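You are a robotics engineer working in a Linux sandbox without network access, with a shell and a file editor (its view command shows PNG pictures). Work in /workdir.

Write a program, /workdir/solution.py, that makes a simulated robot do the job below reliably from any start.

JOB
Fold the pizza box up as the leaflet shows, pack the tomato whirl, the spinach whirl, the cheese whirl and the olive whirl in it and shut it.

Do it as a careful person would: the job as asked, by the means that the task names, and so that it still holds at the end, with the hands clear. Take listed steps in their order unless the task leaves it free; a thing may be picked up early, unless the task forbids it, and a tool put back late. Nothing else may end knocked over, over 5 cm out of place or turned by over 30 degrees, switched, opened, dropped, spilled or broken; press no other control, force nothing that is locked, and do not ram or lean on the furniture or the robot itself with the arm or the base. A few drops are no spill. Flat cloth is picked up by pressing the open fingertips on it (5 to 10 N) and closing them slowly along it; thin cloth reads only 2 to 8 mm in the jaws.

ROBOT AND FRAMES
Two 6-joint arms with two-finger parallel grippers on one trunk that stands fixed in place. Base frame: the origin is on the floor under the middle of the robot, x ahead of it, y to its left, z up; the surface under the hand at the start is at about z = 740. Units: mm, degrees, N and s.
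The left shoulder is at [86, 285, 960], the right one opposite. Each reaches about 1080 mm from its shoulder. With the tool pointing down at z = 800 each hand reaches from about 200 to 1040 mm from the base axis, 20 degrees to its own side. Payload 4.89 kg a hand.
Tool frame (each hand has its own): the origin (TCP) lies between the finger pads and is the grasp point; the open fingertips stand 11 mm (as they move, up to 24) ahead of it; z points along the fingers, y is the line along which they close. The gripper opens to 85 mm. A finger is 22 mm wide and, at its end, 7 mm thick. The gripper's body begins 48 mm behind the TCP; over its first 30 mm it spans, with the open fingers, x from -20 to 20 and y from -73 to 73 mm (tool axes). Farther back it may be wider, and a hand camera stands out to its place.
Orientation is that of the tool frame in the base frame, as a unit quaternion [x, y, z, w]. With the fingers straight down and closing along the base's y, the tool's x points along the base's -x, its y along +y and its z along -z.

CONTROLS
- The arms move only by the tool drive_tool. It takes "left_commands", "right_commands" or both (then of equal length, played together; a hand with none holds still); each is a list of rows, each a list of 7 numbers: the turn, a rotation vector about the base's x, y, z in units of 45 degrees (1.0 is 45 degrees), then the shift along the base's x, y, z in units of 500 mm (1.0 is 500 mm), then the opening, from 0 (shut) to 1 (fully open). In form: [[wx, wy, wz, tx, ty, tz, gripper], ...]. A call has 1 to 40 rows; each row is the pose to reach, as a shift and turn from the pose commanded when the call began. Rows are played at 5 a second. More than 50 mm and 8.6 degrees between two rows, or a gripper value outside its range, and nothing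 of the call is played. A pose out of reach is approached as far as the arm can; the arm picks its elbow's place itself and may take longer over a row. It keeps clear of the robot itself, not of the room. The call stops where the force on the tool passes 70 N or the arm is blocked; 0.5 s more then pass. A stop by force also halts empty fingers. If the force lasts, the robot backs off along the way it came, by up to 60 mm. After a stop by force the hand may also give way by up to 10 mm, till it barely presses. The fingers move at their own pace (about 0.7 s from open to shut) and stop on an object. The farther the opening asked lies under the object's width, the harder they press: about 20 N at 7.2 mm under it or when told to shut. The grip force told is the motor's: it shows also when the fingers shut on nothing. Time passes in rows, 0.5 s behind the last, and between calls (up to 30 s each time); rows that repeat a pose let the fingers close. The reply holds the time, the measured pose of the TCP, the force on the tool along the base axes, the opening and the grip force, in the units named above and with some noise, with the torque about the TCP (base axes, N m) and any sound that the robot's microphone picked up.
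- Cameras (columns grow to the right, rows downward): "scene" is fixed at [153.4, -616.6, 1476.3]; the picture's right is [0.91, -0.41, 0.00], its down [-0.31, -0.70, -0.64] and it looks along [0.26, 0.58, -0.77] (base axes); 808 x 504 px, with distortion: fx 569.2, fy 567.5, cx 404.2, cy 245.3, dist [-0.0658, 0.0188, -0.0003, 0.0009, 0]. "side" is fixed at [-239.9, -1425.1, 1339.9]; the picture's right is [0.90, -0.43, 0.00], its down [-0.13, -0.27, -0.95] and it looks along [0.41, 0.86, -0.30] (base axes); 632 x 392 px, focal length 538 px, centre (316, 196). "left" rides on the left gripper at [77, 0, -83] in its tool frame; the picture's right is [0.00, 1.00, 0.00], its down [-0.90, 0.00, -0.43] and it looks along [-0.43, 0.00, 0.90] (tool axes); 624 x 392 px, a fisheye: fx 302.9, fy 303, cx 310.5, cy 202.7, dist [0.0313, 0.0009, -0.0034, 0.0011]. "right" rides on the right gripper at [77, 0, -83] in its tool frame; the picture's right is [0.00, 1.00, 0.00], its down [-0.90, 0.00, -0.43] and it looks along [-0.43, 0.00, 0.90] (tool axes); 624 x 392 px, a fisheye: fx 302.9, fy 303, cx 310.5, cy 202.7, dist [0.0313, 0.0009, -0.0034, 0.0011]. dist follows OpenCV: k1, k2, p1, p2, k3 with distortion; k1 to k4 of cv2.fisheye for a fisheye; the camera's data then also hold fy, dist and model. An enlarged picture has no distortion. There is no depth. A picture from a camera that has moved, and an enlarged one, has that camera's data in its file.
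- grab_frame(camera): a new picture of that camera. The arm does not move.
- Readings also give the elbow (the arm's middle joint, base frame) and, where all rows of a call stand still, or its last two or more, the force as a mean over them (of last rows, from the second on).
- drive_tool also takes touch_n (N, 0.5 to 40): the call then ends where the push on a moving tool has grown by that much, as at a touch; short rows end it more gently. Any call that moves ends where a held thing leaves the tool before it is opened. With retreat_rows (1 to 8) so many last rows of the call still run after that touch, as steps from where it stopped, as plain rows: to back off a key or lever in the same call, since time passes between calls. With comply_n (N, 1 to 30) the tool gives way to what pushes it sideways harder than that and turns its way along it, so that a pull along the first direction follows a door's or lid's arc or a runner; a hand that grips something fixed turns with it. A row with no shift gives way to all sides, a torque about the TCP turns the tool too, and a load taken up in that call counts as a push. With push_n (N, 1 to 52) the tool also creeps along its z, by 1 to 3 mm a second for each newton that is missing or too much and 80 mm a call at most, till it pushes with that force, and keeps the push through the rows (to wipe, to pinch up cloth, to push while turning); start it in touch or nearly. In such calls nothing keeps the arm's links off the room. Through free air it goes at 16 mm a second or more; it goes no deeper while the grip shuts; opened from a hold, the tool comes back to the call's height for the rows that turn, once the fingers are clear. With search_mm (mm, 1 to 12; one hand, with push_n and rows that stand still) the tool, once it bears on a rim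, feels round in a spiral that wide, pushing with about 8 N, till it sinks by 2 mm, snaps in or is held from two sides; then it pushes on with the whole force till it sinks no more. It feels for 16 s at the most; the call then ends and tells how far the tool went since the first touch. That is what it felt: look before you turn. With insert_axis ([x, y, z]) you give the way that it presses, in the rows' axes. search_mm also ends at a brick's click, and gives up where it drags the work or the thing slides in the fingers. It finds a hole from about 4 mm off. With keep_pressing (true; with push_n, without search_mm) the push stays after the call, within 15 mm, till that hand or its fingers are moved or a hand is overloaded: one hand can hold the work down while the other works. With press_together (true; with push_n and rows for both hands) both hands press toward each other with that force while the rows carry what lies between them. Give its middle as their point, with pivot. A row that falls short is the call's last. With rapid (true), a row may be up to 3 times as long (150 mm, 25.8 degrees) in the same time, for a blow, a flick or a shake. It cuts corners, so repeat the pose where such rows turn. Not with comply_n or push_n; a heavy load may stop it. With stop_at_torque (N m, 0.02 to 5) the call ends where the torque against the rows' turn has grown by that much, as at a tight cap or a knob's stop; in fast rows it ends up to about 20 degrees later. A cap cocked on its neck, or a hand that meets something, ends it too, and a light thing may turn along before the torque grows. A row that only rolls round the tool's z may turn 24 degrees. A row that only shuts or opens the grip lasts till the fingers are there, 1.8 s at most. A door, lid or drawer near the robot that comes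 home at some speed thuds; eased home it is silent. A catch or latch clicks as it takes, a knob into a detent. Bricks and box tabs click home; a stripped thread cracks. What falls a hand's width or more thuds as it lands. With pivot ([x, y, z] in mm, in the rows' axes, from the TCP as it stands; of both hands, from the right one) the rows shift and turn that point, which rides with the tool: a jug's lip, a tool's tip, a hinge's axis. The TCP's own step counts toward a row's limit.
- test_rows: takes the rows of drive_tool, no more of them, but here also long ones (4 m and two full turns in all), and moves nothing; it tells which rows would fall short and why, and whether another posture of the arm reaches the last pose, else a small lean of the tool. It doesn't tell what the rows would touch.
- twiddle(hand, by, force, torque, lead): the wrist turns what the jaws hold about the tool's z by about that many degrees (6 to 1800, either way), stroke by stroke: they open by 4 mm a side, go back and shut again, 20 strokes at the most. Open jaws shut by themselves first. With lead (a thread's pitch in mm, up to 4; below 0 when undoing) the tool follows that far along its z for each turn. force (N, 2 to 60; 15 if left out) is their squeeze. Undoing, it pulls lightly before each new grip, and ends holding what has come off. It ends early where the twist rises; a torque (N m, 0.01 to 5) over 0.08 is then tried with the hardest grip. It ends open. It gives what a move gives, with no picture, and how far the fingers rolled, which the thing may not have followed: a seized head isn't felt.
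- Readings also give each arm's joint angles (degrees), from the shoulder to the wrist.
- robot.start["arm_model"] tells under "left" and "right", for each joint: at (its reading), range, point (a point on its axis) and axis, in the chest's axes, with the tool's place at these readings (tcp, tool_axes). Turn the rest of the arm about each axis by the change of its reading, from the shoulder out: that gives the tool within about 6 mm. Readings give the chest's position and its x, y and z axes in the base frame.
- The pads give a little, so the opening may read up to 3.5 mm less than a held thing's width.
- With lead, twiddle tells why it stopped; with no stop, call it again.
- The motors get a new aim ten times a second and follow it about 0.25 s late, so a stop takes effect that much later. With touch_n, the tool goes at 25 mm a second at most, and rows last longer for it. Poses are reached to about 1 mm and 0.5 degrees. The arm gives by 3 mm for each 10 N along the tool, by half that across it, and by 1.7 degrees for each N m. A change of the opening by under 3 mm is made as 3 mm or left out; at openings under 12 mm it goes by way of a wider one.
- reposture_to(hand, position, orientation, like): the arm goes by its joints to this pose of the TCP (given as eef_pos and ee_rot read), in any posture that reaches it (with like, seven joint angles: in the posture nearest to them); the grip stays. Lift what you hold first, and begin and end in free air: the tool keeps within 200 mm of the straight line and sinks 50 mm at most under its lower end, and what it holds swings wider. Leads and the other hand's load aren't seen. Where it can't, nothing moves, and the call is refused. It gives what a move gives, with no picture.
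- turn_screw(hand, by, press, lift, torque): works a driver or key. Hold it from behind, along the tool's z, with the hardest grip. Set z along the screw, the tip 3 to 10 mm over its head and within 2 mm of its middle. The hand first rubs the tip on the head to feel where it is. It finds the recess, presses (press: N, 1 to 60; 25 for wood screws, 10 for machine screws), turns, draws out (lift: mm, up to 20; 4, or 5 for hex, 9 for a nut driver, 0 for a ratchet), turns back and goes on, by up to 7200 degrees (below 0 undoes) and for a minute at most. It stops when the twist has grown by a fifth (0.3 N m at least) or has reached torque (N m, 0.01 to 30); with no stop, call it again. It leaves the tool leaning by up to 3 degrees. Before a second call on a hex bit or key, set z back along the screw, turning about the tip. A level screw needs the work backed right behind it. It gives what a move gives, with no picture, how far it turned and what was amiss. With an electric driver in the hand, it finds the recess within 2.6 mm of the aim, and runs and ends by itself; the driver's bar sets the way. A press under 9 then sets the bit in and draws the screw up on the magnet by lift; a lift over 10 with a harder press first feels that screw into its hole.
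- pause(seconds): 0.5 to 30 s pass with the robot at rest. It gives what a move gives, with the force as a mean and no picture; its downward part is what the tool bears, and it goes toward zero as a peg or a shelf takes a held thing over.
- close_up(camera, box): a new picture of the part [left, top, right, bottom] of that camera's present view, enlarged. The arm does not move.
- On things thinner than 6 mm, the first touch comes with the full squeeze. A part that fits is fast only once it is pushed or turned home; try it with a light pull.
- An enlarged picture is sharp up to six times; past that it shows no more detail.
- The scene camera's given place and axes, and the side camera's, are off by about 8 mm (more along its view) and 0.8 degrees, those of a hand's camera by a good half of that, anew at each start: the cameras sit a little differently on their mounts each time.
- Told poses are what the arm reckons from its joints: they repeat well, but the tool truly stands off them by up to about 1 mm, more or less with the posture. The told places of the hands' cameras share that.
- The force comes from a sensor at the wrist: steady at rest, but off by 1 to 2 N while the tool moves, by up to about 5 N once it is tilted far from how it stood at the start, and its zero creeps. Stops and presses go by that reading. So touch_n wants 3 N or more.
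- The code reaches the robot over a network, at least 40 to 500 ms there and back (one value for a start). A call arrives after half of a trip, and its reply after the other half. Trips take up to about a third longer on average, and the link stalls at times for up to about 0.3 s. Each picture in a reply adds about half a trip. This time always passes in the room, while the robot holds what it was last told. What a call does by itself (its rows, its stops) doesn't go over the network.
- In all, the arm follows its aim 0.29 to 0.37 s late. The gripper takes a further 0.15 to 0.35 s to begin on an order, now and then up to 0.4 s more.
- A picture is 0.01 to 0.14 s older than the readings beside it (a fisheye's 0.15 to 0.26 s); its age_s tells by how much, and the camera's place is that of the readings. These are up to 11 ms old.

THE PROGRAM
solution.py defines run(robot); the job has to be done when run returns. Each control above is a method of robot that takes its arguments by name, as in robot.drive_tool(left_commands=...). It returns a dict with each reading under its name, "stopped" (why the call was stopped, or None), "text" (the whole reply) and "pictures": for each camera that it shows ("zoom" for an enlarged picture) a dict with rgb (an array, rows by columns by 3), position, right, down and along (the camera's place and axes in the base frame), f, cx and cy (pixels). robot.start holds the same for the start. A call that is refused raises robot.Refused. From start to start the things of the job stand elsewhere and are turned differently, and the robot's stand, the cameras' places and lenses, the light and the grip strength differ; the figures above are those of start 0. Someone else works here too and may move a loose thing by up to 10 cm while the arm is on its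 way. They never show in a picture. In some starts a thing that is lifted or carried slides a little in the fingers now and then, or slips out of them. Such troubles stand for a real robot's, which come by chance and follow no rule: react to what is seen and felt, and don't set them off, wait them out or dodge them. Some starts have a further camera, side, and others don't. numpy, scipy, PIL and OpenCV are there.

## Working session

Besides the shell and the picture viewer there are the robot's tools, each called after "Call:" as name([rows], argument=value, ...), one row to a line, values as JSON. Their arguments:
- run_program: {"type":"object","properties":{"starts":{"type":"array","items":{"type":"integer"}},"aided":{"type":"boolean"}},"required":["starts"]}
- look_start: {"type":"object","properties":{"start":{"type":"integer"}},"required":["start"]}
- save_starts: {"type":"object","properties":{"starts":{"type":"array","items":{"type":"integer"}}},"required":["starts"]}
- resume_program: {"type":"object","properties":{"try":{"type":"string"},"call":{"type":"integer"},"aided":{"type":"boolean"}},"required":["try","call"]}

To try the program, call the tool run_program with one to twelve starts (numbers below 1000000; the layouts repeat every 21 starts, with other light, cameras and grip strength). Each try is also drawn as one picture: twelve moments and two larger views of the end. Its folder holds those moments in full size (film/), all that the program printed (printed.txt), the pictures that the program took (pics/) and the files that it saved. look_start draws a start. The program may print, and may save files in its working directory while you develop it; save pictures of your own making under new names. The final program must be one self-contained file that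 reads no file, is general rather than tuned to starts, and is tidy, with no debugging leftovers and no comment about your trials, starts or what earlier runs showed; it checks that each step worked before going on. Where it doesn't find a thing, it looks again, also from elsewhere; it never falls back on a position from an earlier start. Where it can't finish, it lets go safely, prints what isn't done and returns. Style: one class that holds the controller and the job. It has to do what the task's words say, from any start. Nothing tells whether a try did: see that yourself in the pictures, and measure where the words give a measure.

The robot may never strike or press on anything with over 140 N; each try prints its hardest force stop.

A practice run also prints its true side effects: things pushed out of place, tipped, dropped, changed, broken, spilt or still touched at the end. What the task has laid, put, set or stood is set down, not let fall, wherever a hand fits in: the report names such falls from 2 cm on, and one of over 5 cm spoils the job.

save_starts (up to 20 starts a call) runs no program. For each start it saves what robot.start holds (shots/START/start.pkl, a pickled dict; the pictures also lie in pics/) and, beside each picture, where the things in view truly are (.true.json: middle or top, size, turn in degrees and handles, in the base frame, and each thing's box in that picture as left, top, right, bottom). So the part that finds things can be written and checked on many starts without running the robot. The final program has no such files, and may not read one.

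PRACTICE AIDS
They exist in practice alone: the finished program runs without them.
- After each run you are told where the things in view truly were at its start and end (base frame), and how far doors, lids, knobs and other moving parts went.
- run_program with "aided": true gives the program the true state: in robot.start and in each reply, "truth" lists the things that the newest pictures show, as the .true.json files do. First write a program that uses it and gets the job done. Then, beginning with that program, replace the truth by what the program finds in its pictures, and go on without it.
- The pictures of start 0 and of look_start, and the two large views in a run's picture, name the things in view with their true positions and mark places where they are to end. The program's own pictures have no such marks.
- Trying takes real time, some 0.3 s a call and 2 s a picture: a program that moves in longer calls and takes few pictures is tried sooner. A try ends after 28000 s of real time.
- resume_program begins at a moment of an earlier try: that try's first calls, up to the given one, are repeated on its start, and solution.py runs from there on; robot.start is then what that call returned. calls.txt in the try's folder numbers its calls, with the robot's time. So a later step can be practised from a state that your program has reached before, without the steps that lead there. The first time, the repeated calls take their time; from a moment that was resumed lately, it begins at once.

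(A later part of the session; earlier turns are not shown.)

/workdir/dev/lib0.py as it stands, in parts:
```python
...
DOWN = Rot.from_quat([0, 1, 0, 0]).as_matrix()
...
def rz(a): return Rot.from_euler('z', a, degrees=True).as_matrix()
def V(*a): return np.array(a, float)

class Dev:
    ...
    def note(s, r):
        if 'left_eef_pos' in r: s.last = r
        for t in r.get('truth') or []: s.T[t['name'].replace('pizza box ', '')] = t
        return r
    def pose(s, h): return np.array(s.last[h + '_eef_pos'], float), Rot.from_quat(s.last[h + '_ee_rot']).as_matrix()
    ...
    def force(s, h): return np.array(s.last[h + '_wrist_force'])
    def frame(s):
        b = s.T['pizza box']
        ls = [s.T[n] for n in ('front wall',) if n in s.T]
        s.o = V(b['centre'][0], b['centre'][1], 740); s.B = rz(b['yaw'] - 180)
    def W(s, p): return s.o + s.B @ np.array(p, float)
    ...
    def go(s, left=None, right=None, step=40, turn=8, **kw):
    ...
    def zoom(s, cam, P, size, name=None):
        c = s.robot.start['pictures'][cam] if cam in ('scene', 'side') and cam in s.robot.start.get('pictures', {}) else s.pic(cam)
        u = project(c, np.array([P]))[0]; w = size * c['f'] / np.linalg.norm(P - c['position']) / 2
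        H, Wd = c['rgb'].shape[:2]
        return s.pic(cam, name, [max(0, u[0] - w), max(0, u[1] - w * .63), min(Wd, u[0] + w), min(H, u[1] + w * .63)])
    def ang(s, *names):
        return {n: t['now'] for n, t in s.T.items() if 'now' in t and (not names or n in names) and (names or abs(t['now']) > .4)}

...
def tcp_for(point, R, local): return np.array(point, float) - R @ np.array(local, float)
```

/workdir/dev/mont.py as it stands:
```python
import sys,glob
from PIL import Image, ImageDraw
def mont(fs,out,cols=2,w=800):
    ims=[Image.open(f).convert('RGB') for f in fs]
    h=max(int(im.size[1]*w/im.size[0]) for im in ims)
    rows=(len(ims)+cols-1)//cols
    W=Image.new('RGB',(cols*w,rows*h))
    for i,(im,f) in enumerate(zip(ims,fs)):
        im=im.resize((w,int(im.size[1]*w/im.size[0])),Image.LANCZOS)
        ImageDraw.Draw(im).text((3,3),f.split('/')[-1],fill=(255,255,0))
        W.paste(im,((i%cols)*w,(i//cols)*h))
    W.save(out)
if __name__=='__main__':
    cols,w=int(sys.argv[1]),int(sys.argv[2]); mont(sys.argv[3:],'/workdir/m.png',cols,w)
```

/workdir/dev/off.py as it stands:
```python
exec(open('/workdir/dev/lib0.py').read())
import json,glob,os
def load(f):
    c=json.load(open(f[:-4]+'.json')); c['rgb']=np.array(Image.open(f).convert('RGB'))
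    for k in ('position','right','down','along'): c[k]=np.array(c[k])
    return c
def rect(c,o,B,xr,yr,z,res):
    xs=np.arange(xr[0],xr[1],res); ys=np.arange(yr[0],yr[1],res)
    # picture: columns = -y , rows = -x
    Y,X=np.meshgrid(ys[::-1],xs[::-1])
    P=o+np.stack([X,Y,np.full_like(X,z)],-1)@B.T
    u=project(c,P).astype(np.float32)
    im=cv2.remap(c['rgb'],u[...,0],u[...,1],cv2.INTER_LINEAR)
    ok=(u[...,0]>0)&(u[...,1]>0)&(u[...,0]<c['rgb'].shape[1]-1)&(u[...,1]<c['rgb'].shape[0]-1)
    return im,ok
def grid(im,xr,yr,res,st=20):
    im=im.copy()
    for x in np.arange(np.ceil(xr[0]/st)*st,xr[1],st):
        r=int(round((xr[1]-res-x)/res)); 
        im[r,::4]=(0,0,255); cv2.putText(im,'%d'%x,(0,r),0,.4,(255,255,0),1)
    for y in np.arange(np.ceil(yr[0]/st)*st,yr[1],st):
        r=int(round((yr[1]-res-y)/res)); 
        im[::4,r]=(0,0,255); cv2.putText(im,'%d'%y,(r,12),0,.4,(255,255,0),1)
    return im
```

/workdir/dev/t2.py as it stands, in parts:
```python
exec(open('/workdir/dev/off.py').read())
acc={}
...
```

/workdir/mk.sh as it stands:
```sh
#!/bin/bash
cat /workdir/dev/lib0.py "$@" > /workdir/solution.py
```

```bash
cd /workdir; cat $(ls -d runs/* | tail -1)/printed.txt
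```

```text
chest axes: [[1.0, 0.0, 0.0005], [0.0, 1.0, -0.0001], [-0.0005, 0.0001, 1.0]]
[40.6 37.2 28.1] [-4.8  4.4 19.8]
===== vert
STOPPED stopped in row 5 (right hand): the force on the tool changed by as much as was asked; the commanded pose now lies on the row's line, as far along as the tool got
table -1.7763568394002505e-14 [-0.6  0.4  0.1] [-4.2  4.  19.9]
-1.0 [ -0.5 -19.9  -0. ] [-1.1  0.   1.5] [-3.6  4.  19.5] {} [537.0, -58.0, 741.0]
0.0 [  0.4 -19.9  -0.1] [-2.3 -0.5  2.8] [-3.7  4.2 19.6] {} [537.0, -58.0, 741.0]
1.0 [  1.  -19.7  -0. ] [-2.3 -0.3  2.5] [-3.6  4.1 19.3] {} [537.0, -58.0, 741.0]
2.0 [  1.5 -19.8  -0. ] [-4.8  1.   3.3] [-3.1  3.6 19.1] {} [537.0, -58.0, 741.0]
3.0 [  1.7 -20.1  -0. ] [-5.6  1.1  3.6] [-2.7  3.3 19. ] {} [537.0, -58.0, 741.0]
4.0 [  2.  -20.2  -0. ] [-7.3 -1.1  4.1] [-2.4  3.6 19.1] {} [538.0, -58.0, 741.0]
5.0 [  2.6 -20.2   0.1] [-8.1  0.2  4. ] [-1.3  2.9 18.8] {} [538.0, -59.0, 741.0]
6.0 [  3.1 -20.4  -0.1] [-10.1  -2.1   5. ] [ 0.2  4.5 18.4] {} [539.0, -59.0, 741.0]
 a 2 [  4.  -20.9   0.3] [-6.9 -0.8 -1.1] [ 1.6  2.9 19.8] {} [539.0, -59.0, 741.0]
 a 4 [  4.3 -21.    1.4] [-8.2 -2.3 -1.3] [ 1.7  3.1 20.1] {'right side': 1.8} [539.0, -59.0, 741.0]
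 a 6 [  4.3 -21.1   3.2] [-7.9 -2.6 -1. ] [ 1.6  3.1 19.9] {'right side': 3.8} [539.0, -59.0, 741.0]
 a 10 [  4.7 -20.9   6.1] [-7.4 -2.8 -2.9] [ 1.3  3.7 20.3] {'right side': 7.4} [539.0, -59.0, 741.0]
 a 15 [  8.  -19.7  11.7] [-0.5  0.3 -1. ] [ 1.7  3.3 20.4] {} [540.0, -59.0, 741.0]
 a 20 [  9.4 -20.1  15.9] [-0.5  0.5 -1. ] [ 1.1  2.9 20.1] {} [540.0, -59.0, 741.0]
{}
===== lean15
STOPPED stopped in row 5 (right hand): the force on the tool changed by as much as was asked; the commanded pose now lies on the row's line, as far along as the tool got
table -0.30913199637254607 [0.1 0.1 0.2] [ 1.2  3.1 20.3]
-1.0 [ -0.2 -20.   -0.4] [-1.9  0.1  1.8] [ 1.1  3.2 20.4] {} [540.0, -59.0, 741.0]
0.0 [ -0.1 -20.   -0.4] [-1.6  0.3  1.1] [ 1.4  3.  20.5] {} [540.0, -59.0, 741.0]
1.0 [  1.6 -20.   -0.5] [-2.   0.4  2.3] [ 1.3  2.8 20.6] {} [540.0, -59.0, 741.0]
2.0 [  2.3 -20.1  -0.4] [-2.   0.   2.6] [ 1.1  2.5 20.6] {} [540.0, -59.0, 741.0]
3.0 [  2.9 -19.7  -0.4] [-2.2  0.1  2.4] [ 1.2  2.5 20.4] {} [540.0, -59.0, 741.0]
4.0 [  4.6 -20.1  -0.3] [-2.3  0.7  2.4] [ 1.1  2.6 20.5] {} [540.0, -59.0, 741.0]
5.0 [  5.5 -20.1   0.2] [-3.1 -0.3  3.2] [ 0.9  2.4 20.5] {} [540.0, -59.0, 741.0]
6.0 [  6.5 -19.7   0.1] [-2.4 -0.   2.9] [ 1.3  2.9 20.4] {} [540.0, -59.0, 741.0]
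7.0 [  7.4 -19.8   0.8] [-2.7  1.3  4.1] [ 1.3  2.2 20.3] {} [540.0, -59.0, 741.0]
 a 2 [  8.1 -20.2   0.9] [-0.2  0.3  0.3] [ 0.9  2.6 20.9] {} [540.0, -59.0, 741.0]
 a 4 [  7.8 -20.3   2.3] [ 0.2  0.7 -0.9] [ 1.   2.5 20.6] {} [540.0, -59.0, 741.0]
 a 6 [  7.5 -20.3   4.8] [-0.  -0.1 -0.8] [ 0.9  2.6 20.7] {} [540.0, -59.0, 741.0]
 a 10 [  8.3 -20.2   7.7] [ 0.3  0.5 -0.9] [ 1.1  2.8 20.4] {} [540.0, -59.0, 741.0]
 a 15 [  9.3 -19.9  11.7] [-0.2  0.4 -0.8] [ 0.8  2.3 20.6] {} [540.0, -59.0, 741.0]
 a 20 [ 10.7 -20.1  15.7] [-0.4  0.6 -0.7] [ 0.6  2.6 20.6] {} [540.0, -59.0, 741.0]
{}
===== lean-15
STOPPED stopped in row 5 (right hand): the force on the tool changed by as much as was asked; the commanded pose now lies on the row's line, as far along as the tool got
table -0.6091319963726143 [ 0.2 -0.2  1. ] [ 0.8  2.4 20.4]
-1.0 [ -0.7 -20.3  -0.3] [-2.8 -0.   3.9] [ 0.9  2.1 20.3] {} [540.0, -59.0, 741.0]
0.0 [  0.4 -20.2  -0.2] [-1.   0.4 -0.2] [ 1.1  2.3 20.4] {} [540.0, -59.0, 741.0]
1.0 [  1.4 -20.   -0.3] [-2.6  0.9  2.3] [ 1.   1.9 20.5] {} [540.0, -59.0, 741.0]
2.0 [  2.5 -19.6  -0.4] [-3.3  0.5  3.1] [ 1.1  1.7 20.4] {} [540.0, -59.0, 741.0]
3.0 [  2.8 -19.6  -0.3] [-4.7 -0.1  3.5] [ 1.1  1.7 20.2] {} [540.0, -59.0, 741.0]
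4.0 [  3.  -19.6  -0.3] [-6.8  1.7  4.5] [ 1.2  2.  20.1] {} [540.0, -59.0, 741.0]
5.0 [  3.5 -19.8  -0.5] [-9.6  1.2  5.5] [ 1.   2.  20.2] {} [540.0, -59.0, 741.0]
 a 2 [  3.5 -20.2  -0.1] [-7.6  0.3 -0.4] [ 1.5  1.6 20.6] {'right side': 0.5} [540.0, -60.0, 741.0]
 a 4 [  3.7 -20.1   0.9] [-7.4 -0.  -0.8] [ 1.7  1.6 20.1] {'right side': 1.7} [540.0, -60.0, 741.0]
 a 6 [  4.1 -20.4   3. ] [-6.5  0.1 -1.2] [ 1.9  1.8 19.9] {'right side': 4.1} [540.0, -60.0, 741.0]
 a 10 [  4.4 -20.4   5.9] [-6.  -0.4 -1.9] [ 2.1  2.  20.6] {'right side': 7.3} [540.0, -60.0, 741.0]
 a 15 [  7.3 -20.   11.3] [0.  0.4 0.2] [ 1.9  1.4 20.5] {} [540.0, -60.0, 741.0]
 a 20 [  8.9 -20.2  15.2] [-0.6  0.5  0. ] [ 1.5  1.3 20.4] {} [540.0, -60.0, 741.0]
{}
===== lean45
STOPPED stopped in row 5 (right hand): the force on the tool changed by as much as was asked; the commanded pose now lies on the row's line, as far along as the tool got
table -0.4889393668845372 [1.3 0.6 0.2] [ 1.5  1.9 20.3]
-1.0 [ -1.6 -20.1  -0.5] [0.1 0.4 0.1] [ 1.7  1.5 20.5] {} [540.0, -60.0, 741.0]
0.0 [ -0.4 -19.9  -0.4] [ 0.2  0.1 -0.2] [ 1.1  1.2 20.2] {} [540.0, -60.0, 741.0]
1.0 [  0.4 -19.7  -0.6] [-0.6 -0.6  1.7] [ 1.2  1.3 20.3] {} [540.0, -60.0, 741.0]
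2.0 [  2.5 -20.1  -0.6] [-0.3 -0.2  0. ] [ 1.4  1.2 20. ] {} [540.0, -60.0, 741.0]
3.0 [  2.5 -20.1  -0.6] [-0.2  0.  -0.3] [ 1.5  1.7 20.5] {} [540.0, -60.0, 741.0]
4.0 [  3.4 -20.2  -0.8] [-0.6 -0.2  2.7] [ 1.6  1.4 20.1] {} [540.0, -60.0, 741.0]
5.0 [  5.5 -20.2  -0.5] [ 0.4 -0.6 -0.7] [ 1.3  1.4 20.3] {} [540.0, -60.0, 741.0]
6.0 [  5.9 -20.   -0.5] [ 2.  -0.7  1.4] [ 1.5  1.6 20.6] {} [540.0, -60.0, 741.0]
7.0 [  7.3 -19.9  -0.3] [ 0.8 -0.4 -0.5] [ 1.3  1.8 20.5] {} [540.0, -60.0, 741.0]
 a 2 [  7.  -19.8   0.7] [ 0.6 -0.2 -0.8] [ 1.1  1.4 20.7] {} [540.0, -60.0, 741.0]
 a 4 [  7.2 -20.2   2.7] [ 0.8 -0.5 -0.5] [ 1.1  1.3 20.6] {} [540.0, -60.0, 741.0]
 a 6 [  6.8 -20.    3.7] [ 0.2  0.2 -0.5] [ 1.6  1.2 20.2] {} [540.0, -60.0, 741.0]
 a 10 [  8.  -19.8   7.6] [ 0.4 -0.3 -0.4] [ 0.9  1.3 20.5] {} [540.0, -60.0, 741.0]
 a 15 [  8.1 -20.1  11.5] [ 0.9  0.5 -0.3] [ 1.3  1.5 20.3] {} [540.0, -60.0, 741.0]
 a 20 [  9.8 -20.6  15.6] [ 0.6  0.5 -1.1] [ 1.1  1.4 20.3] {} [540.0, -60.0, 741.0]
{}
===== side
STOPPED stopped in row 5 (right hand): the force on the tool changed by as much as was asked; the commanded pose now lies on the row's line, as far along as the tool got
table -0.1000000000000405 [-0.1  0.7  0.4] [ 1.2  1.5 20.4]
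-1.0 [ -0.7 -20.5  -0. ] [ 0.3 -0.2  2.3] [ 1.2  1.  20.3] {} [540.0, -60.0, 741.0]
0.0 [ -0.6 -20.4  -0. ] [-2.7 -0.4  3.7] [ 1.3  0.9 20.2] {} [540.0, -60.0, 741.0]
1.0 [ -0.6 -20.4  -0. ] [-2.8 -0.4  3.8] [ 1.3  0.9 20.2] {} [540.0, -60.0, 741.0]
2.0 [  1.9 -20.2   0.2] [-0.4 -0.3 -0.3] [ 1.2  1.  20.3] {} [540.0, -60.0, 741.0]
3.0 [  2.9 -20.1  -0. ] [-1.5 -0.3  2.4] [ 1.4  1.1 20. ] {} [540.0, -60.0, 741.0]
4.0 [  4.2 -20.2  -0. ] [-1.4 -0.1 -0.8] [ 1.   0.9 20.4] {} [540.0, -60.0, 741.0]
5.0 [  4.2 -20.2  -0. ] [-2.7  1.4  1.9] [ 1.3  1.2 20.1] {} [540.0, -60.0, 741.0]
6.0 [  4.4 -20.3  -0. ] [-6.4  0.9  3.2] [ 1.2  0.5 20.2] {} [540.0, -60.0, 741.0]
7.0 [  4.6 -20.4  -0. ] [-10.4   0.2   3.6] [ 1.6  0.8 19.7] {} [540.0, -60.0, 741.0]
 a 2 [  4.7 -20.4   0.4] [-7.2 -0.7 -0.9] [ 1.5  0.8 20.1] {} [540.0, -60.0, 741.0]
 a 4 [  4.7 -20.1   1.6] [-6.8 -0.6 -0.9] [ 1.6  0.9 20.3] {'right side': 1.8} [540.0, -60.0, 741.0]
 a 6 [  4.8 -20.3   3.9] [-7.5 -0.9 -2.1] [ 2.1  1.  19.9] {'right side': 4.5} [540.0, -60.0, 741.0]
 a 10 [  5.5 -21.2   6.8] [-6.8 -0.5 -2.7] [ 2.4  0.4 19.9] {'right side': 7.9} [541.0, -60.0, 741.0]
 a 15 [  8.9 -20.1  11.6] [-0.1  0.6 -0.3] [ 2.5  0.1 20.2] {} [541.0, -60.0, 741.0]
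 a 20 [ 10.4 -20.1  15.6] [-0.8  0.1 -0.6] [ 2.6  0.3 20.2] {} [541.0, -60.0, 741.0]
{}
1798270394.9913142
```

```bash
cd /workdir
cat > dev/e4.py <<'EOF'
def run(robot):
    d=Dev(robot); d.frame(); W=d.W; B=d.B
    RL=B@rz(-90)@DOWN   # camera to +Y
    R=B@DOWN   # camera to -X
    d.go(left=[(W((45,40,150)),RL,0),(W((45,40,32)),RL,0)],right=[(W((-160,-20,150)),R,0),(W((-160,-20,30)),R,0)])
    r=d.go(left=[(W((45,40,32)),RL,0)]*8,push_n=35,keep_pressing=True)
    def log(*a): print(*a,d.L(d.pose('right')[0])-V(-11,0,23.9),B.T@d.force('right'),B.T@d.force('left'),d.ang(),d.L(d.T['pizza box']['centre'])[:2],d.last['time_s'])
    x0=-129.8-11
    d.go(right=[(W((x0-6,-20,20)),R,0)],step=2,touch_n=3); log('table')
    z=d.L(d.pose('right')[0])[2]
    d.go(right=[(W((x0+4.5,-20,z)),R)],step=3); log('push')
    for a in (4,8,12,16,20,25,30,35,40):
        L=48.3-4.5
        d.go(right=[(W((-81.5-11-L*np.cos(np.radians(a)),-20,z+48.3*np.sin(np.radians(a))-4.5*np.sin(np.radians(a))*.3)),R)],step=2); log(a)
    d.go(right=[(W((-160,-20,z+30)),R)]); log('free')
    if d.ang().get('right side',0)<12: return
    zf=2
    d.go(right=[(W((-160,-20,z+zf)),R)])
    for top in (60,90,110,130):
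        for a in range(50 if top==60 else top-20,top+1,10):
            if a<=60: p=(-81.5-11-48*np.cos(np.radians(a))-1.5,-20,z+15)
            else: p=(-81.5-11-35*np.cos(np.radians(a))-1.5,-20,z+1.5+35*np.sin(np.radians(a)))
            d.go(right=[(W(p),R)]*2,step=8); log('fold',a)
        d.go(right=[(W((-135,-20,p[2])),R)],step=15); log('free after',top)
        d.note(robot.pause(seconds=5)); log('5 s later')
    d.note(robot.pause(seconds=20)); log('20 s later')
    d.zoom('scene',W((-60,0,10)),350)
EOF
./mk.sh dev/e4.py
```

```text
(no output)
```

Call:
run_program(starts=[1], aided=true)

```text
start 1: the program ran to its end; ended at 24 s after 14 calls; force stops 0; side effects: pizza box is still touched; picture: runs/008_start1/film.png
truly, at the start (base frame, mm): pizza box middle [536.0, -57.0, 741.0], turned -174.0 degrees; tomato whirl middle [639.0, 231.0, 761.0], turned -93.0 degrees; pizza box inside top [536.0, -59.0, 743.0], turned -174.0 degrees; spinach whirl middle [643.0, 317.0, 761.0], turned -23.0 degrees; cheese whirl middle [549.0, 236.0, 761.0], turned 47.0 degrees; olive whirl middle [553.0, 322.0, 761.0], turned 117.0 degrees; pizza box back wall middle [548.0, -167.0, 741.0], turned to -0.0 degrees (shut 90.0, open 0.0); pizza box left side middle [641.0, -46.0, 741.0], turned to 0.0 degrees (shut 90.0, open 0.0); pizza box left back ear middle [653.0, -155.0, 741.0], turned to 0.0 degrees (shut 90.0, open 0.0); pizza box right side middle [431.0, -69.0, 741.0], turned to 0.0 degrees (shut 90.0, open 0.0); pizza box front wall middle [524.0, 53.0, 741.0], turned to -0.0 degrees (shut 90.0, open 0.0); pizza box right back ear middle [444.0, -178.0, 741.0], turned to 0.0 degrees (shut 90.0, open 0.0); pizza box wall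 top middle [521.0, 80.0, 741.0], turned to -0.0 degrees (shut 90.0, open 0.0); pizza box left front ear middle [629.0, 66.0, 741.0], turned to -0.0 degrees (shut 90.0, open 0.0); box leaflet middle [815.0, -86.0, 873.0], turned -79.0 degrees; pizza box right front ear middle [419.0, 43.0, 741.0], turned to -0.0 degrees (shut 90.0, open 0.0)
truly, at the end (base frame, mm): pizza box middle [538.0, -58.0, 741.0], turned -174.0 degrees; tomato whirl middle [639.0, 231.0, 761.0], turned -93.0 degrees; pizza box inside top [538.0, -60.0, 743.0], turned -174.0 degrees; spinach whirl middle [643.0, 317.0, 761.0], turned -23.0 degrees; cheese whirl middle [549.0, 236.0, 761.0], turned 47.0 degrees; olive whirl middle [553.0, 322.0, 761.0], turned 117.0 degrees; pizza box left side middle [643.0, -46.0, 741.0], turned to 0.1 degrees (shut 90.0, open 0.0); pizza box right side middle [433.0, -70.0, 742.0], turned to 0.3 degrees (shut 90.0, open 0.0); pizza box front wall middle [526.0, 52.0, 741.0], turned to 0.0 degrees (shut 90.0, open 0.0); pizza box left front ear middle [630.0, 66.0, 742.0], turned to 0.0 degrees (shut 90.0, open 0.0); pizza box wall top middle [523.0, 79.0, 742.0], turned to -0.0 degrees (shut 90.0, open 0.0); pizza box right back ear middle [445.0, -179.0, 742.0], turned to 0.0 degrees (shut 90.0, open 0.0); pizza box inner wall middle [520.0, 106.0, 742.0], turned to -0.0 degrees (shut 90.0, open 0.0); pizza box right front ear middle [421.0, 42.0, 742.0], turned to 0.0 degrees (shut 90.0, open 0.0); pizza box back wall middle [550.0, -168.0, 741.0], turned to 0.1 degrees (shut 90.0, open 0.0); pizza box left back ear middle [655.0, -156.0, 741.0], turned to 0.0 degrees (shut 90.0, open 0.0)
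truly, parts that move: pizza box back wall turns from 90 (shut) to 0 (open) degrees: -0 at the start, -0 to 0.1 on the way, 0.1 at the end; pizza box left side turns from 90 (shut) to 0 (open) degrees: 0 at the start, 0 to 0.1 on the way, 0.1 at the end; pizza box left back ear turns from 90 (shut) to 0 (open) degrees: 0 at the start, 0 to 0 on the way, 0 at the end; pizza box right side turns from 90 (shut) to 0 (open) degrees: 0 at the start, 0 to 6 on the way, 0.3 at the end; pizza box front wall turns from 90 (shut) to 0 (open) degrees: -0 at the start, -0 to -0 on the way, 0 at the end; pizza box right back ear turns from 90 (shut) to 0 (open) degrees: 0 at the start, 0 to 0 on the way, 0 at the end; pizza box wall top turns from 90 (shut) to 0 (open) degrees: -0 at the start, -0 to -0 on the way, -0 at the end; pizza box left front ear turns from 90 (shut) to 0 (open) degrees: -0 at the start, -0 to -0 on the way, 0 at the end
STOPPED stopped in row 8 (right hand): the force on the tool changed by as much as was asked; the commanded pose now lies on the row's line, as far along as the tool got
table [-140.9  -19.9    0.1] [-0.5  0.1 -0.6] [-7.4  6.7 33.9] {} [ 1.  -0.1] 8.5
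push [-128.5  -19.4   -0. ] [-8.  -0.3  4.1] [-7.   5.7 33.8] {} [ 1.  -0.1] 10.6
4 [-127.7  -19.8    2.2] [-5.9 -2.1 -1.6] [-5.7  5.  33.4] {'right side': 2.6} [ 0.9 -1.1] 11.9
8 [-127.3  -19.8    5.3] [-5.7 -1.8 -2.2] [-5.4  5.1 33.1] {'right side': 6.0} [ 1.9 -1.2] 13.2
12 [-124.9  -19.5    9.3] [ 0.1  0.4 -0.8] [-5.2  4.5 33.1] {} [ 1.9 -1.2] 14.5
16 [-123.9  -19.4   12.8] [-0.7  0.2 -0.9] [-5.   4.8 33.2] {} [ 1.9 -1.2] 15.8
20 [-123.2  -19.3   15.3] [-0.5  0.5 -0.8] [-5.   4.5 33.6] {} [ 1.9 -1.2] 17.1
25 [-121.8  -19.7   19.6] [-0.3 -0.1 -0.4] [-4.7  3.3 35.3] {} [ 1.9 -1.2] 18.6
30 [-119.9  -19.4   23.1] [-0.3  0.2 -0.2] [-4.6  3.1 35.3] {} [ 1.9 -1.2] 20.1
35 [-117.9  -19.4   27. ] [-0.9  0.2 -0.7] [-4.4  3.2 35.4] {} [ 1.9 -1.2] 21.6
40 [-115.5  -19.5   30.2] [-0.4 -0.1  0.2] [-4.1  3.  35.4] {} [ 1.9 -1.2] 22.9
free [-149.2  -19.6   30. ] [-0.1  0.4 -0.2] [-4.   3.4 35.4] {} [ 1.9 -1.2] 24.0
```

```bash
cd /workdir; cat $(ls -d runs/* | tail -1)/printed.txt | head -c 2500
```

```text
STOPPED stopped in row 8 (right hand): the force on the tool changed by as much as was asked; the commanded pose now lies on the row's line, as far along as the tool got
table [-140.9  -19.9    0.1] [-0.5  0.1 -0.6] [-7.4  6.7 33.9] {} [ 1.  -0.1] 8.5
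push [-128.5  -19.4   -0. ] [-8.  -0.3  4.1] [-7.   5.7 33.8] {} [ 1.  -0.1] 10.6
4 [-127.7  -19.8    2.2] [-5.9 -2.1 -1.6] [-5.7  5.  33.4] {'right side': 2.6} [ 0.9 -1.1] 11.9
8 [-127.3  -19.8    5.3] [-5.7 -1.8 -2.2] [-5.4  5.1 33.1] {'right side': 6.0} [ 1.9 -1.2] 13.2
12 [-124.9  -19.5    9.3] [ 0.1  0.4 -0.8] [-5.2  4.5 33.1] {} [ 1.9 -1.2] 14.5
16 [-123.9  -19.4   12.8] [-0.7  0.2 -0.9] [-5.   4.8 33.2] {} [ 1.9 -1.2] 15.8
20 [-123.2  -19.3   15.3] [-0.5  0.5 -0.8] [-5.   4.5 33.6] {} [ 1.9 -1.2] 17.1
25 [-121.8  -19.7   19.6] [-0.3 -0.1 -0.4] [-4.7  3.3 35.3] {} [ 1.9 -1.2] 18.6
30 [-119.9  -19.4   23.1] [-0.3  0.2 -0.2] [-4.6  3.1 35.3] {} [ 1.9 -1.2] 20.1
35 [-117.9  -19.4   27. ] [-0.9  0.2 -0.7] [-4.4  3.2 35.4] {} [ 1.9 -1.2] 21.6
40 [-115.5  -19.5   30.2] [-0.4 -0.1  0.2] [-4.1  3.  35.4] {} [ 1.9 -1.2] 22.9
free [-149.2  -19.6   30. ] [-0.1  0.4 -0.2] [-4.   3.4 35.4] {} [ 1.9 -1.2] 24.0
```

```bash
cd /workdir; cat > dev/e4.py <<'EOF'
def run(robot):
    d=Dev(robot); d.frame(); W=d.W; B=d.B
    RL=B@rz(-90)@DOWN   # camera to +Y
    R=B@DOWN   # camera to -X
    d.go(left=[(W((45,10,150)),RL,0),(W((45,10,32)),RL,0)],right=[(W((-160,-20,150)),R,0),(W((-160,-20,30)),R,0)])
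    r=d.go(left=[(W((45,10,32)),RL,0)]*8,push_n=35,keep_pressing=True)
    def log(*a): print(*a,d.L(d.pose('right')[0]+d.pose('right')[1]@V(-11,0,23.9)),B.T@d.force('right'),B.T@d.force('left'),d.ang(),d.L(d.T['pizza box']['centre'])[:2],d.last['time_s'])
    def P(x,z,R,y=-20): return (tcp_for(W((x,y,z)),R,(-11,0,23.9)),R)
    d.go(right=[P(-136,-4,R)],step=2,touch_n=3); log('table')
    for I in (9,14):
        ox=d.L(d.T['pizza box']['centre'])[0]
        d.go(right=[P(ox-136,.2,R),P(ox-129.8+I,.2,R)],step=4); log('push',I)
        for a in (5,10,15,20,25,30,35,40):
            L=48.3-I
            d.go(right=[P(ox-81.5-48.3*np.cos(np.radians(a))+I,48.3*np.sin(np.radians(a))-1,R)],step=2); log(a)
            if d.ang().get('right side',0)<a-12: break
        d.go(right=[P(-150,30,R),P(-150,5,R)]); log('free')
        if d.ang().get('right side',0)>9: break
    else: return
    d.go(right=[P(-150,2,R)])
    for top in (60,90,110,130):
        for a in range(30 if top==60 else top-20,top+1,10):
            if a<=60: p=(-81.5-48*np.cos(np.radians(a))-1.5,2+a/6)
            else: p=(-81.5-35*np.cos(np.radians(a))-1.5,1.5+35*np.sin(np.radians(a)))
            d.go(right=[P(*p,R)]*2,step=8); log('fold',a)
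        d.go(right=[P(-135,p[1],R)],step=15); log('free after',top)
        d.note(robot.pause(seconds=5)); log('5 s later')
    d.note(robot.pause(seconds=20)); log('20 s later')
    d.zoom('scene',W((-60,0,10)),350)
EOF
./mk.sh dev/e4.py
```

```text
(no output)
```

Call:
run_program(starts=[1], aided=true)

```text
start 1: the program ran to its end; ended at 97 s after 37 calls; force stops 0; side effects: pizza box is still touched; picture: runs/009_start1/film.png
truly, at the start (base frame, mm): pizza box middle [536.0, -57.0, 741.0], turned -174.0 degrees; tomato whirl middle [639.0, 231.0, 761.0], turned -93.0 degrees; pizza box inside top [536.0, -59.0, 743.0], turned -174.0 degrees; spinach whirl middle [643.0, 317.0, 761.0], turned -23.0 degrees; cheese whirl middle [549.0, 236.0, 761.0], turned 47.0 degrees; olive whirl middle [553.0, 322.0, 761.0], turned 117.0 degrees; pizza box back wall middle [548.0, -167.0, 741.0], turned to -0.0 degrees (shut 90.0, open 0.0); pizza box left side middle [641.0, -46.0, 741.0], turned to 0.0 degrees (shut 90.0, open 0.0); pizza box left back ear middle [653.0, -155.0, 741.0], turned to 0.0 degrees (shut 90.0, open 0.0); pizza box right side middle [431.0, -69.0, 741.0], turned to 0.0 degrees (shut 90.0, open 0.0); pizza box front wall middle [524.0, 53.0, 741.0], turned to -0.0 degrees (shut 90.0, open 0.0); pizza box right back ear middle [444.0, -178.0, 741.0], turned to 0.0 degrees (shut 90.0, open 0.0); pizza box wall top middle [521.0, 80.0, 741.0], turned to -0.0 degrees (shut 90.0, open 0.0); pizza box left front ear middle [629.0, 66.0, 741.0], turned to -0.0 degrees (shut 90.0, open 0.0); box leaflet middle [815.0, -86.0, 873.0], turned -79.0 degrees; pizza box right front ear middle [419.0, 43.0, 741.0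], turned to -0.0 degrees (shut 90.0, open 0.0)
truly, at the end (base frame, mm): pizza box middle [544.0, -59.0, 741.0], turned -173.0 degrees; tomato whirl middle [639.0, 231.0, 761.0], turned -93.0 degrees; pizza box inside top [545.0, -60.0, 743.0], turned -173.0 degrees; spinach whirl middle [643.0, 317.0, 761.0], turned -23.0 degrees; cheese whirl middle [549.0, 236.0, 761.0], turned 47.0 degrees; olive whirl middle [553.0, 322.0, 761.0], turned 117.0 degrees; pizza box right side middle [440.0, -72.0, 748.0], turned to 15.5 degrees (shut 90.0, open 0.0); pizza box left side middle [649.0, -46.0, 742.0], turned to 0.2 degrees (shut 90.0, open 0.0); pizza box front wall middle [531.0, 51.0, 742.0], turned to 0.1 degrees (shut 90.0, open 0.0); pizza box right back ear middle [454.0, -181.0, 748.0], turned to 0.1 degrees (shut 90.0, open 0.0); pizza box left front ear middle [635.0, 66.0, 742.0], turned to 0.2 degrees (shut 90.0, open 0.0); pizza box back wall middle [558.0, -169.0, 742.0], turned to 0.3 degrees (shut 90.0, open 0.0); pizza box wall top middle [527.0, 79.0, 742.0], turned to -0.0 degrees (shut 90.0, open 0.0); pizza box left back ear middle [663.0, -155.0, 742.0], turned to 0.1 degrees (shut 90.0, open 0.0); pizza box right front ear middle [427.0, 40.0, 748.0], turned to 0.0 degrees (shut 90.0, open 0.0); pizza box inner wall middle [524.0, 105.0, 742.0], turned to -0.0 degrees (shut 90.0, open 0.0)
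truly, parts that move: pizza box back wall turns from 90 (shut) to 0 (open) degrees: -0 at the start, -0 to 0.3 on the way, 0.3 at the end; pizza box left side turns from 90 (shut) to 0 (open) degrees: 0 at the start, 0 to 0.2 on the way, 0.2 at the end; pizza box left back ear turns from 90 (shut) to 0 (open) degrees: 0 at the start, 0 to 0.1 on the way, 0.1 at the end; pizza box right side turns from 90 (shut) to 0 (open) degrees: 0 at the start, 0 to 37.5 on the way, 15.5 at the end; pizza box front wall turns from 90 (shut) to 0 (open) degrees: -0 at the start, -0 to 0.1 on the way, 0.1 at the end; pizza box right back ear turns from 90 (shut) to 0 (open) degrees: 0 at the start, 0 to 0.1 on the way, 0.1 at the end; pizza box wall top turns from 90 (shut) to 0 (open) degrees: -0 at the start, -0 to -0 on the way, -0 at the end; pizza box left front ear turns from 90 (shut) to 0 (open) degrees: -0 at the start, -0 to 0.2 on the way, 0.2 at the end
4.9 -1.5] 21.1
40 [-114.3  -21.5   29.2] [-15.2  -2.7   3.9] [ 3.5  3.  34.9] {'right side': 37.5} [ 5.9 -1.6] 22.6
free [-150.   -20.2    4.9] [-0.4  0.1  0. ] [ 3.4  3.8 35.3] {'right side': 13.7} [ 5.9 -1.6] 24.1
fold 30 [-124.8  -20.     7.1] [-0.6  0.3  0.1] [ 2.6  3.3 35.7] {'right side': 13.7} [ 5.9 -1.6] 27.1
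fold 40 [-122.8  -20.2    7.8] [-7.   0.8  0.4] [ 3.3  3.4 35.7] {'right side': 13.9} [ 5.9 -1.6] 28.4
fold 50 [-121.1  -20.9    9.4] [-20.2   0.4   3.9] [ 5.5  1.9 34.4] {'right side': 16.1} [ 5.9 -1.6] 29.7
fold 60 [-116.9  -21.8   11.2] [-27.3  -3.7   6.3] [11.3 -0.1 34. ] {'right side': 18.3} [ 9.8 -2. ] 31.0
free after 60 [-134.7  -20.2   11.5] [-0.1  0.5 -0.7] [10.  -0.2 35.1] {'right side': 15.5} [ 9.8 -2. ] 32.3
5 s later [-135.1  -20.1   11.7] [ 0.1  0.6 -0.4] [ 7.3  1.5 36.3] {'right side': 15.5} [ 9.8 -2. ] 38.0
fold 70 [-95.  -20.2  34.2] [-0.9 -0.  -0.7] [ 6.9  1.7 36.3] {'right side': 15.5} [ 9.8 -2. ] 40.3
fold 80 [-89.1 -19.9  35.5] [-1.1 -0.1 -0.7] [ 7.1  1.5 36.1] {'right side': 15.5} [ 9.8 -2. ] 41.6
fold 90 [-82.8 -19.8  36.1] [-0.1  0.  -0.2] [ 7.3  1.4 36. ] {'right side': 15.5} [ 9.8 -2. ] 42.9
free after 90 [-135.   -20.2   36.2] [0.1 0.3 0.1] [ 7.8  1.8 36.1] {'right side': 15.5} [ 9.8 -2. ] 44.6
5 s later [-134.9  -20.1   36.2] [ 0.3  0.5 -0.1] [ 7.7  1.8 36.4] {'right side': 15.5} [ 8.8 -1.9] 50.3
fold 90 [-82.8 -19.8  36.3] [-1.2 -0.1  0. ] [ 7.2  1.7 36.2] {'right side': 15.5} [ 8.8 -1.9] 52.8
fold 100 [-76.6 -20.2  36. ] [-0.   0.8 -0.2] [ 6.9  1.5 36.5] {'right side': 15.5} [ 8.8 -1.9] 54.1
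fold 110 [-70.8 -20.   33.6] [-0.4 -0.1 -0.3] [ 7.   2.  36.7] {'right side': 15.5} [ 8.8 -1.9] 55.4
free after 110 [-134.9  -20.4   33.9] [ 0.4  0.2 -0.4] [ 7.   1.4 35.8] {'right side': 15.5} [ 8.8 -1.9] 57.3
5 s later [-135.   -20.2   34.2] [ 0.4  0.6 -0.4] [ 6.7  1.6 36.4] {'right side': 15.5} [ 8.8 -1.9] 63.0
fold 110 [-70.8 -20.4  33.6] [-0.7  0.3 -0.2] [ 6.6  1.7 36.5] {'right side': 15.5} [ 8.8 -1.9] 65.7
fold 120 [-65.6 -20.2  31.5] [-0.5 -0.   0.1] [ 6.4  1.7 36.4] {'right side': 15.5} [ 8.8 -1.9] 67.0
fold 130 [-60.7 -20.4  27.9] [-0.6  0.4  0. ] [ 6.5  1.7 36.2] {'right side': 15.5} [ 8.8 -1.9] 68.3
free after 130 [-134.9  -20.2   28. ] [ 0.3  0.3 -0.8] [ 5.5  1.5 37.1] {'right side': 15.5} [ 8.8 -1.9] 70.4
5 s later [-134.7  -20.2   27.8] [ 0.3  0.5 -0.3] [ 5.7  1.7 36.7] {'right side': 15.5} [ 8.8 -1.9] 76.1
20 s later [-134.7  -20.2   27.8] [ 0.2  0.6 -0.5] [ 4.8  1.3 37. ] {'right side': 15.5} [ 7.7 -2.8] 96.9
```

```bash
cd /workdir; cat $(ls -d runs/* | tail -1)/printed.txt | head -c -2900
```

```text
STOPPED stopped in row 8 (right hand): the force on the tool changed by as much as was asked; the commanded pose now lies on the row's line, as far along as the tool got
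table [-141.5  -19.3    0.3] [-0.7  0.4 -0.7] [-7.5  7.2 33.7] {} [ 1.  -0.1] 8.7
push 9 [-125.7  -20.6    0.1] [-15.4  -1.9   6.4] [-0.8  4.6 33.4] {} [ 3.9 -1.4] 10.8
5 [-125.1  -21.2    0.3] [-13.7  -1.5  -0.1] [ 0.8  2.7 33.1] {} [ 3.9 -1.4] 12.1
10 [-124.7  -21.3    5.2] [-12.6  -0.9  -1.6] [ 1.1  2.9 33.5] {'right side': 5.9} [ 3.9 -1.4] 13.6
15 [-123.7  -21.3    8.4] [-14.1  -2.6  -2.2] [ 1.4  2.6 33.5] {'right side': 9.9} [ 4.9 
```

```bash
cd /workdir; cat $(ls -d runs/* | tail -1)/printed.txt | sed -n 6,12p
```

```text
15 [-123.7  -21.3    8.4] [-14.1  -2.6  -2.2] [ 1.4  2.6 33.5] {'right side': 9.9} [ 4.9 -1.5] 15.1
20 [-122.8  -21.3   12.2] [-15.6  -2.1  -1.9] [ 2.5  2.2 32.7] {'right side': 14.8} [ 4.9 -1.5] 16.6
25 [-121.4  -21.4   16.5] [-15.3  -3.9  -0.5] [ 3.4  2.4 32.8] {'right side': 20.1} [ 4.9 -1.5] 18.1
30 [-119.2  -21.3   21.5] [-15.1  -2.1   0.8] [ 2.8  3.3 35. ] {'right side': 26.4} [ 4.9 -1.5] 19.6
35 [-116.9  -21.3   25.8] [-16.3  -2.4   3.3] [ 3.2  3.2 34.8] {'right side': 32.5} [ 4.9 -1.5] 21.1
40 [-114.3  -21.5   29.2] [-15.2  -2.7   3.9] [ 3.5  3.  34.9] {'right side': 37.5} [ 5.9 -1.6] 22.6
free [-150.   -20.2    4.9] [-0.4  0.1  0. ] [ 3.4  3.8 35.3] {'right side': 13.7} [ 5.9 -1.6] 24.1
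```

```bash
cd /workdir
cat > dev/t3.py <<'EOF'
exec(open('/workdir/dev/off.py').read())
tiles=[]
for s in range(21):
    c=load(f'shots/{s}/pics/000_scene.png')
    xr=(200,1300);yr=(-800,700);res=3.4
    im,ok=rect(c,V(0,0,740),np.eye(3),xr,yr,0,res)
    im=np.clip(im*(120/np.median(im[ok])),0,255).astype(np.uint8)*ok[...,None]
    im=np.ascontiguousarray(im.astype(np.uint8))
    def px(x,y): return (int((yr[1]-y)/res),int((xr[1]-x)/res))
    for y,col in ((420,(255,0,0)),(-420,(0,255,0))): cv2.circle(im,px(60,y),int(915/res),col,1)
    for x in range(400,1300,200): cv2.line(im,px(x,700),px(x,680),(255,255,0)); cv2.putText(im,str(x),px(x,680),0,.35,(255,255,0))
    cv2.line(im,px(200,0),px(260,0),(255,255,0))
    cv2.putText(im,str(s),(200,20),0,.7,(255,0,255),2)
    tiles.append(im)
while len(tiles)<24: tiles.append(tiles[0]*0)
Image.fromarray(np.vstack([np.hstack(tiles[i:i+4]) for i in range(0,24,4)])).save('m.png')
EOF
python3 dev/t3.py
```

```text
(no output)
```

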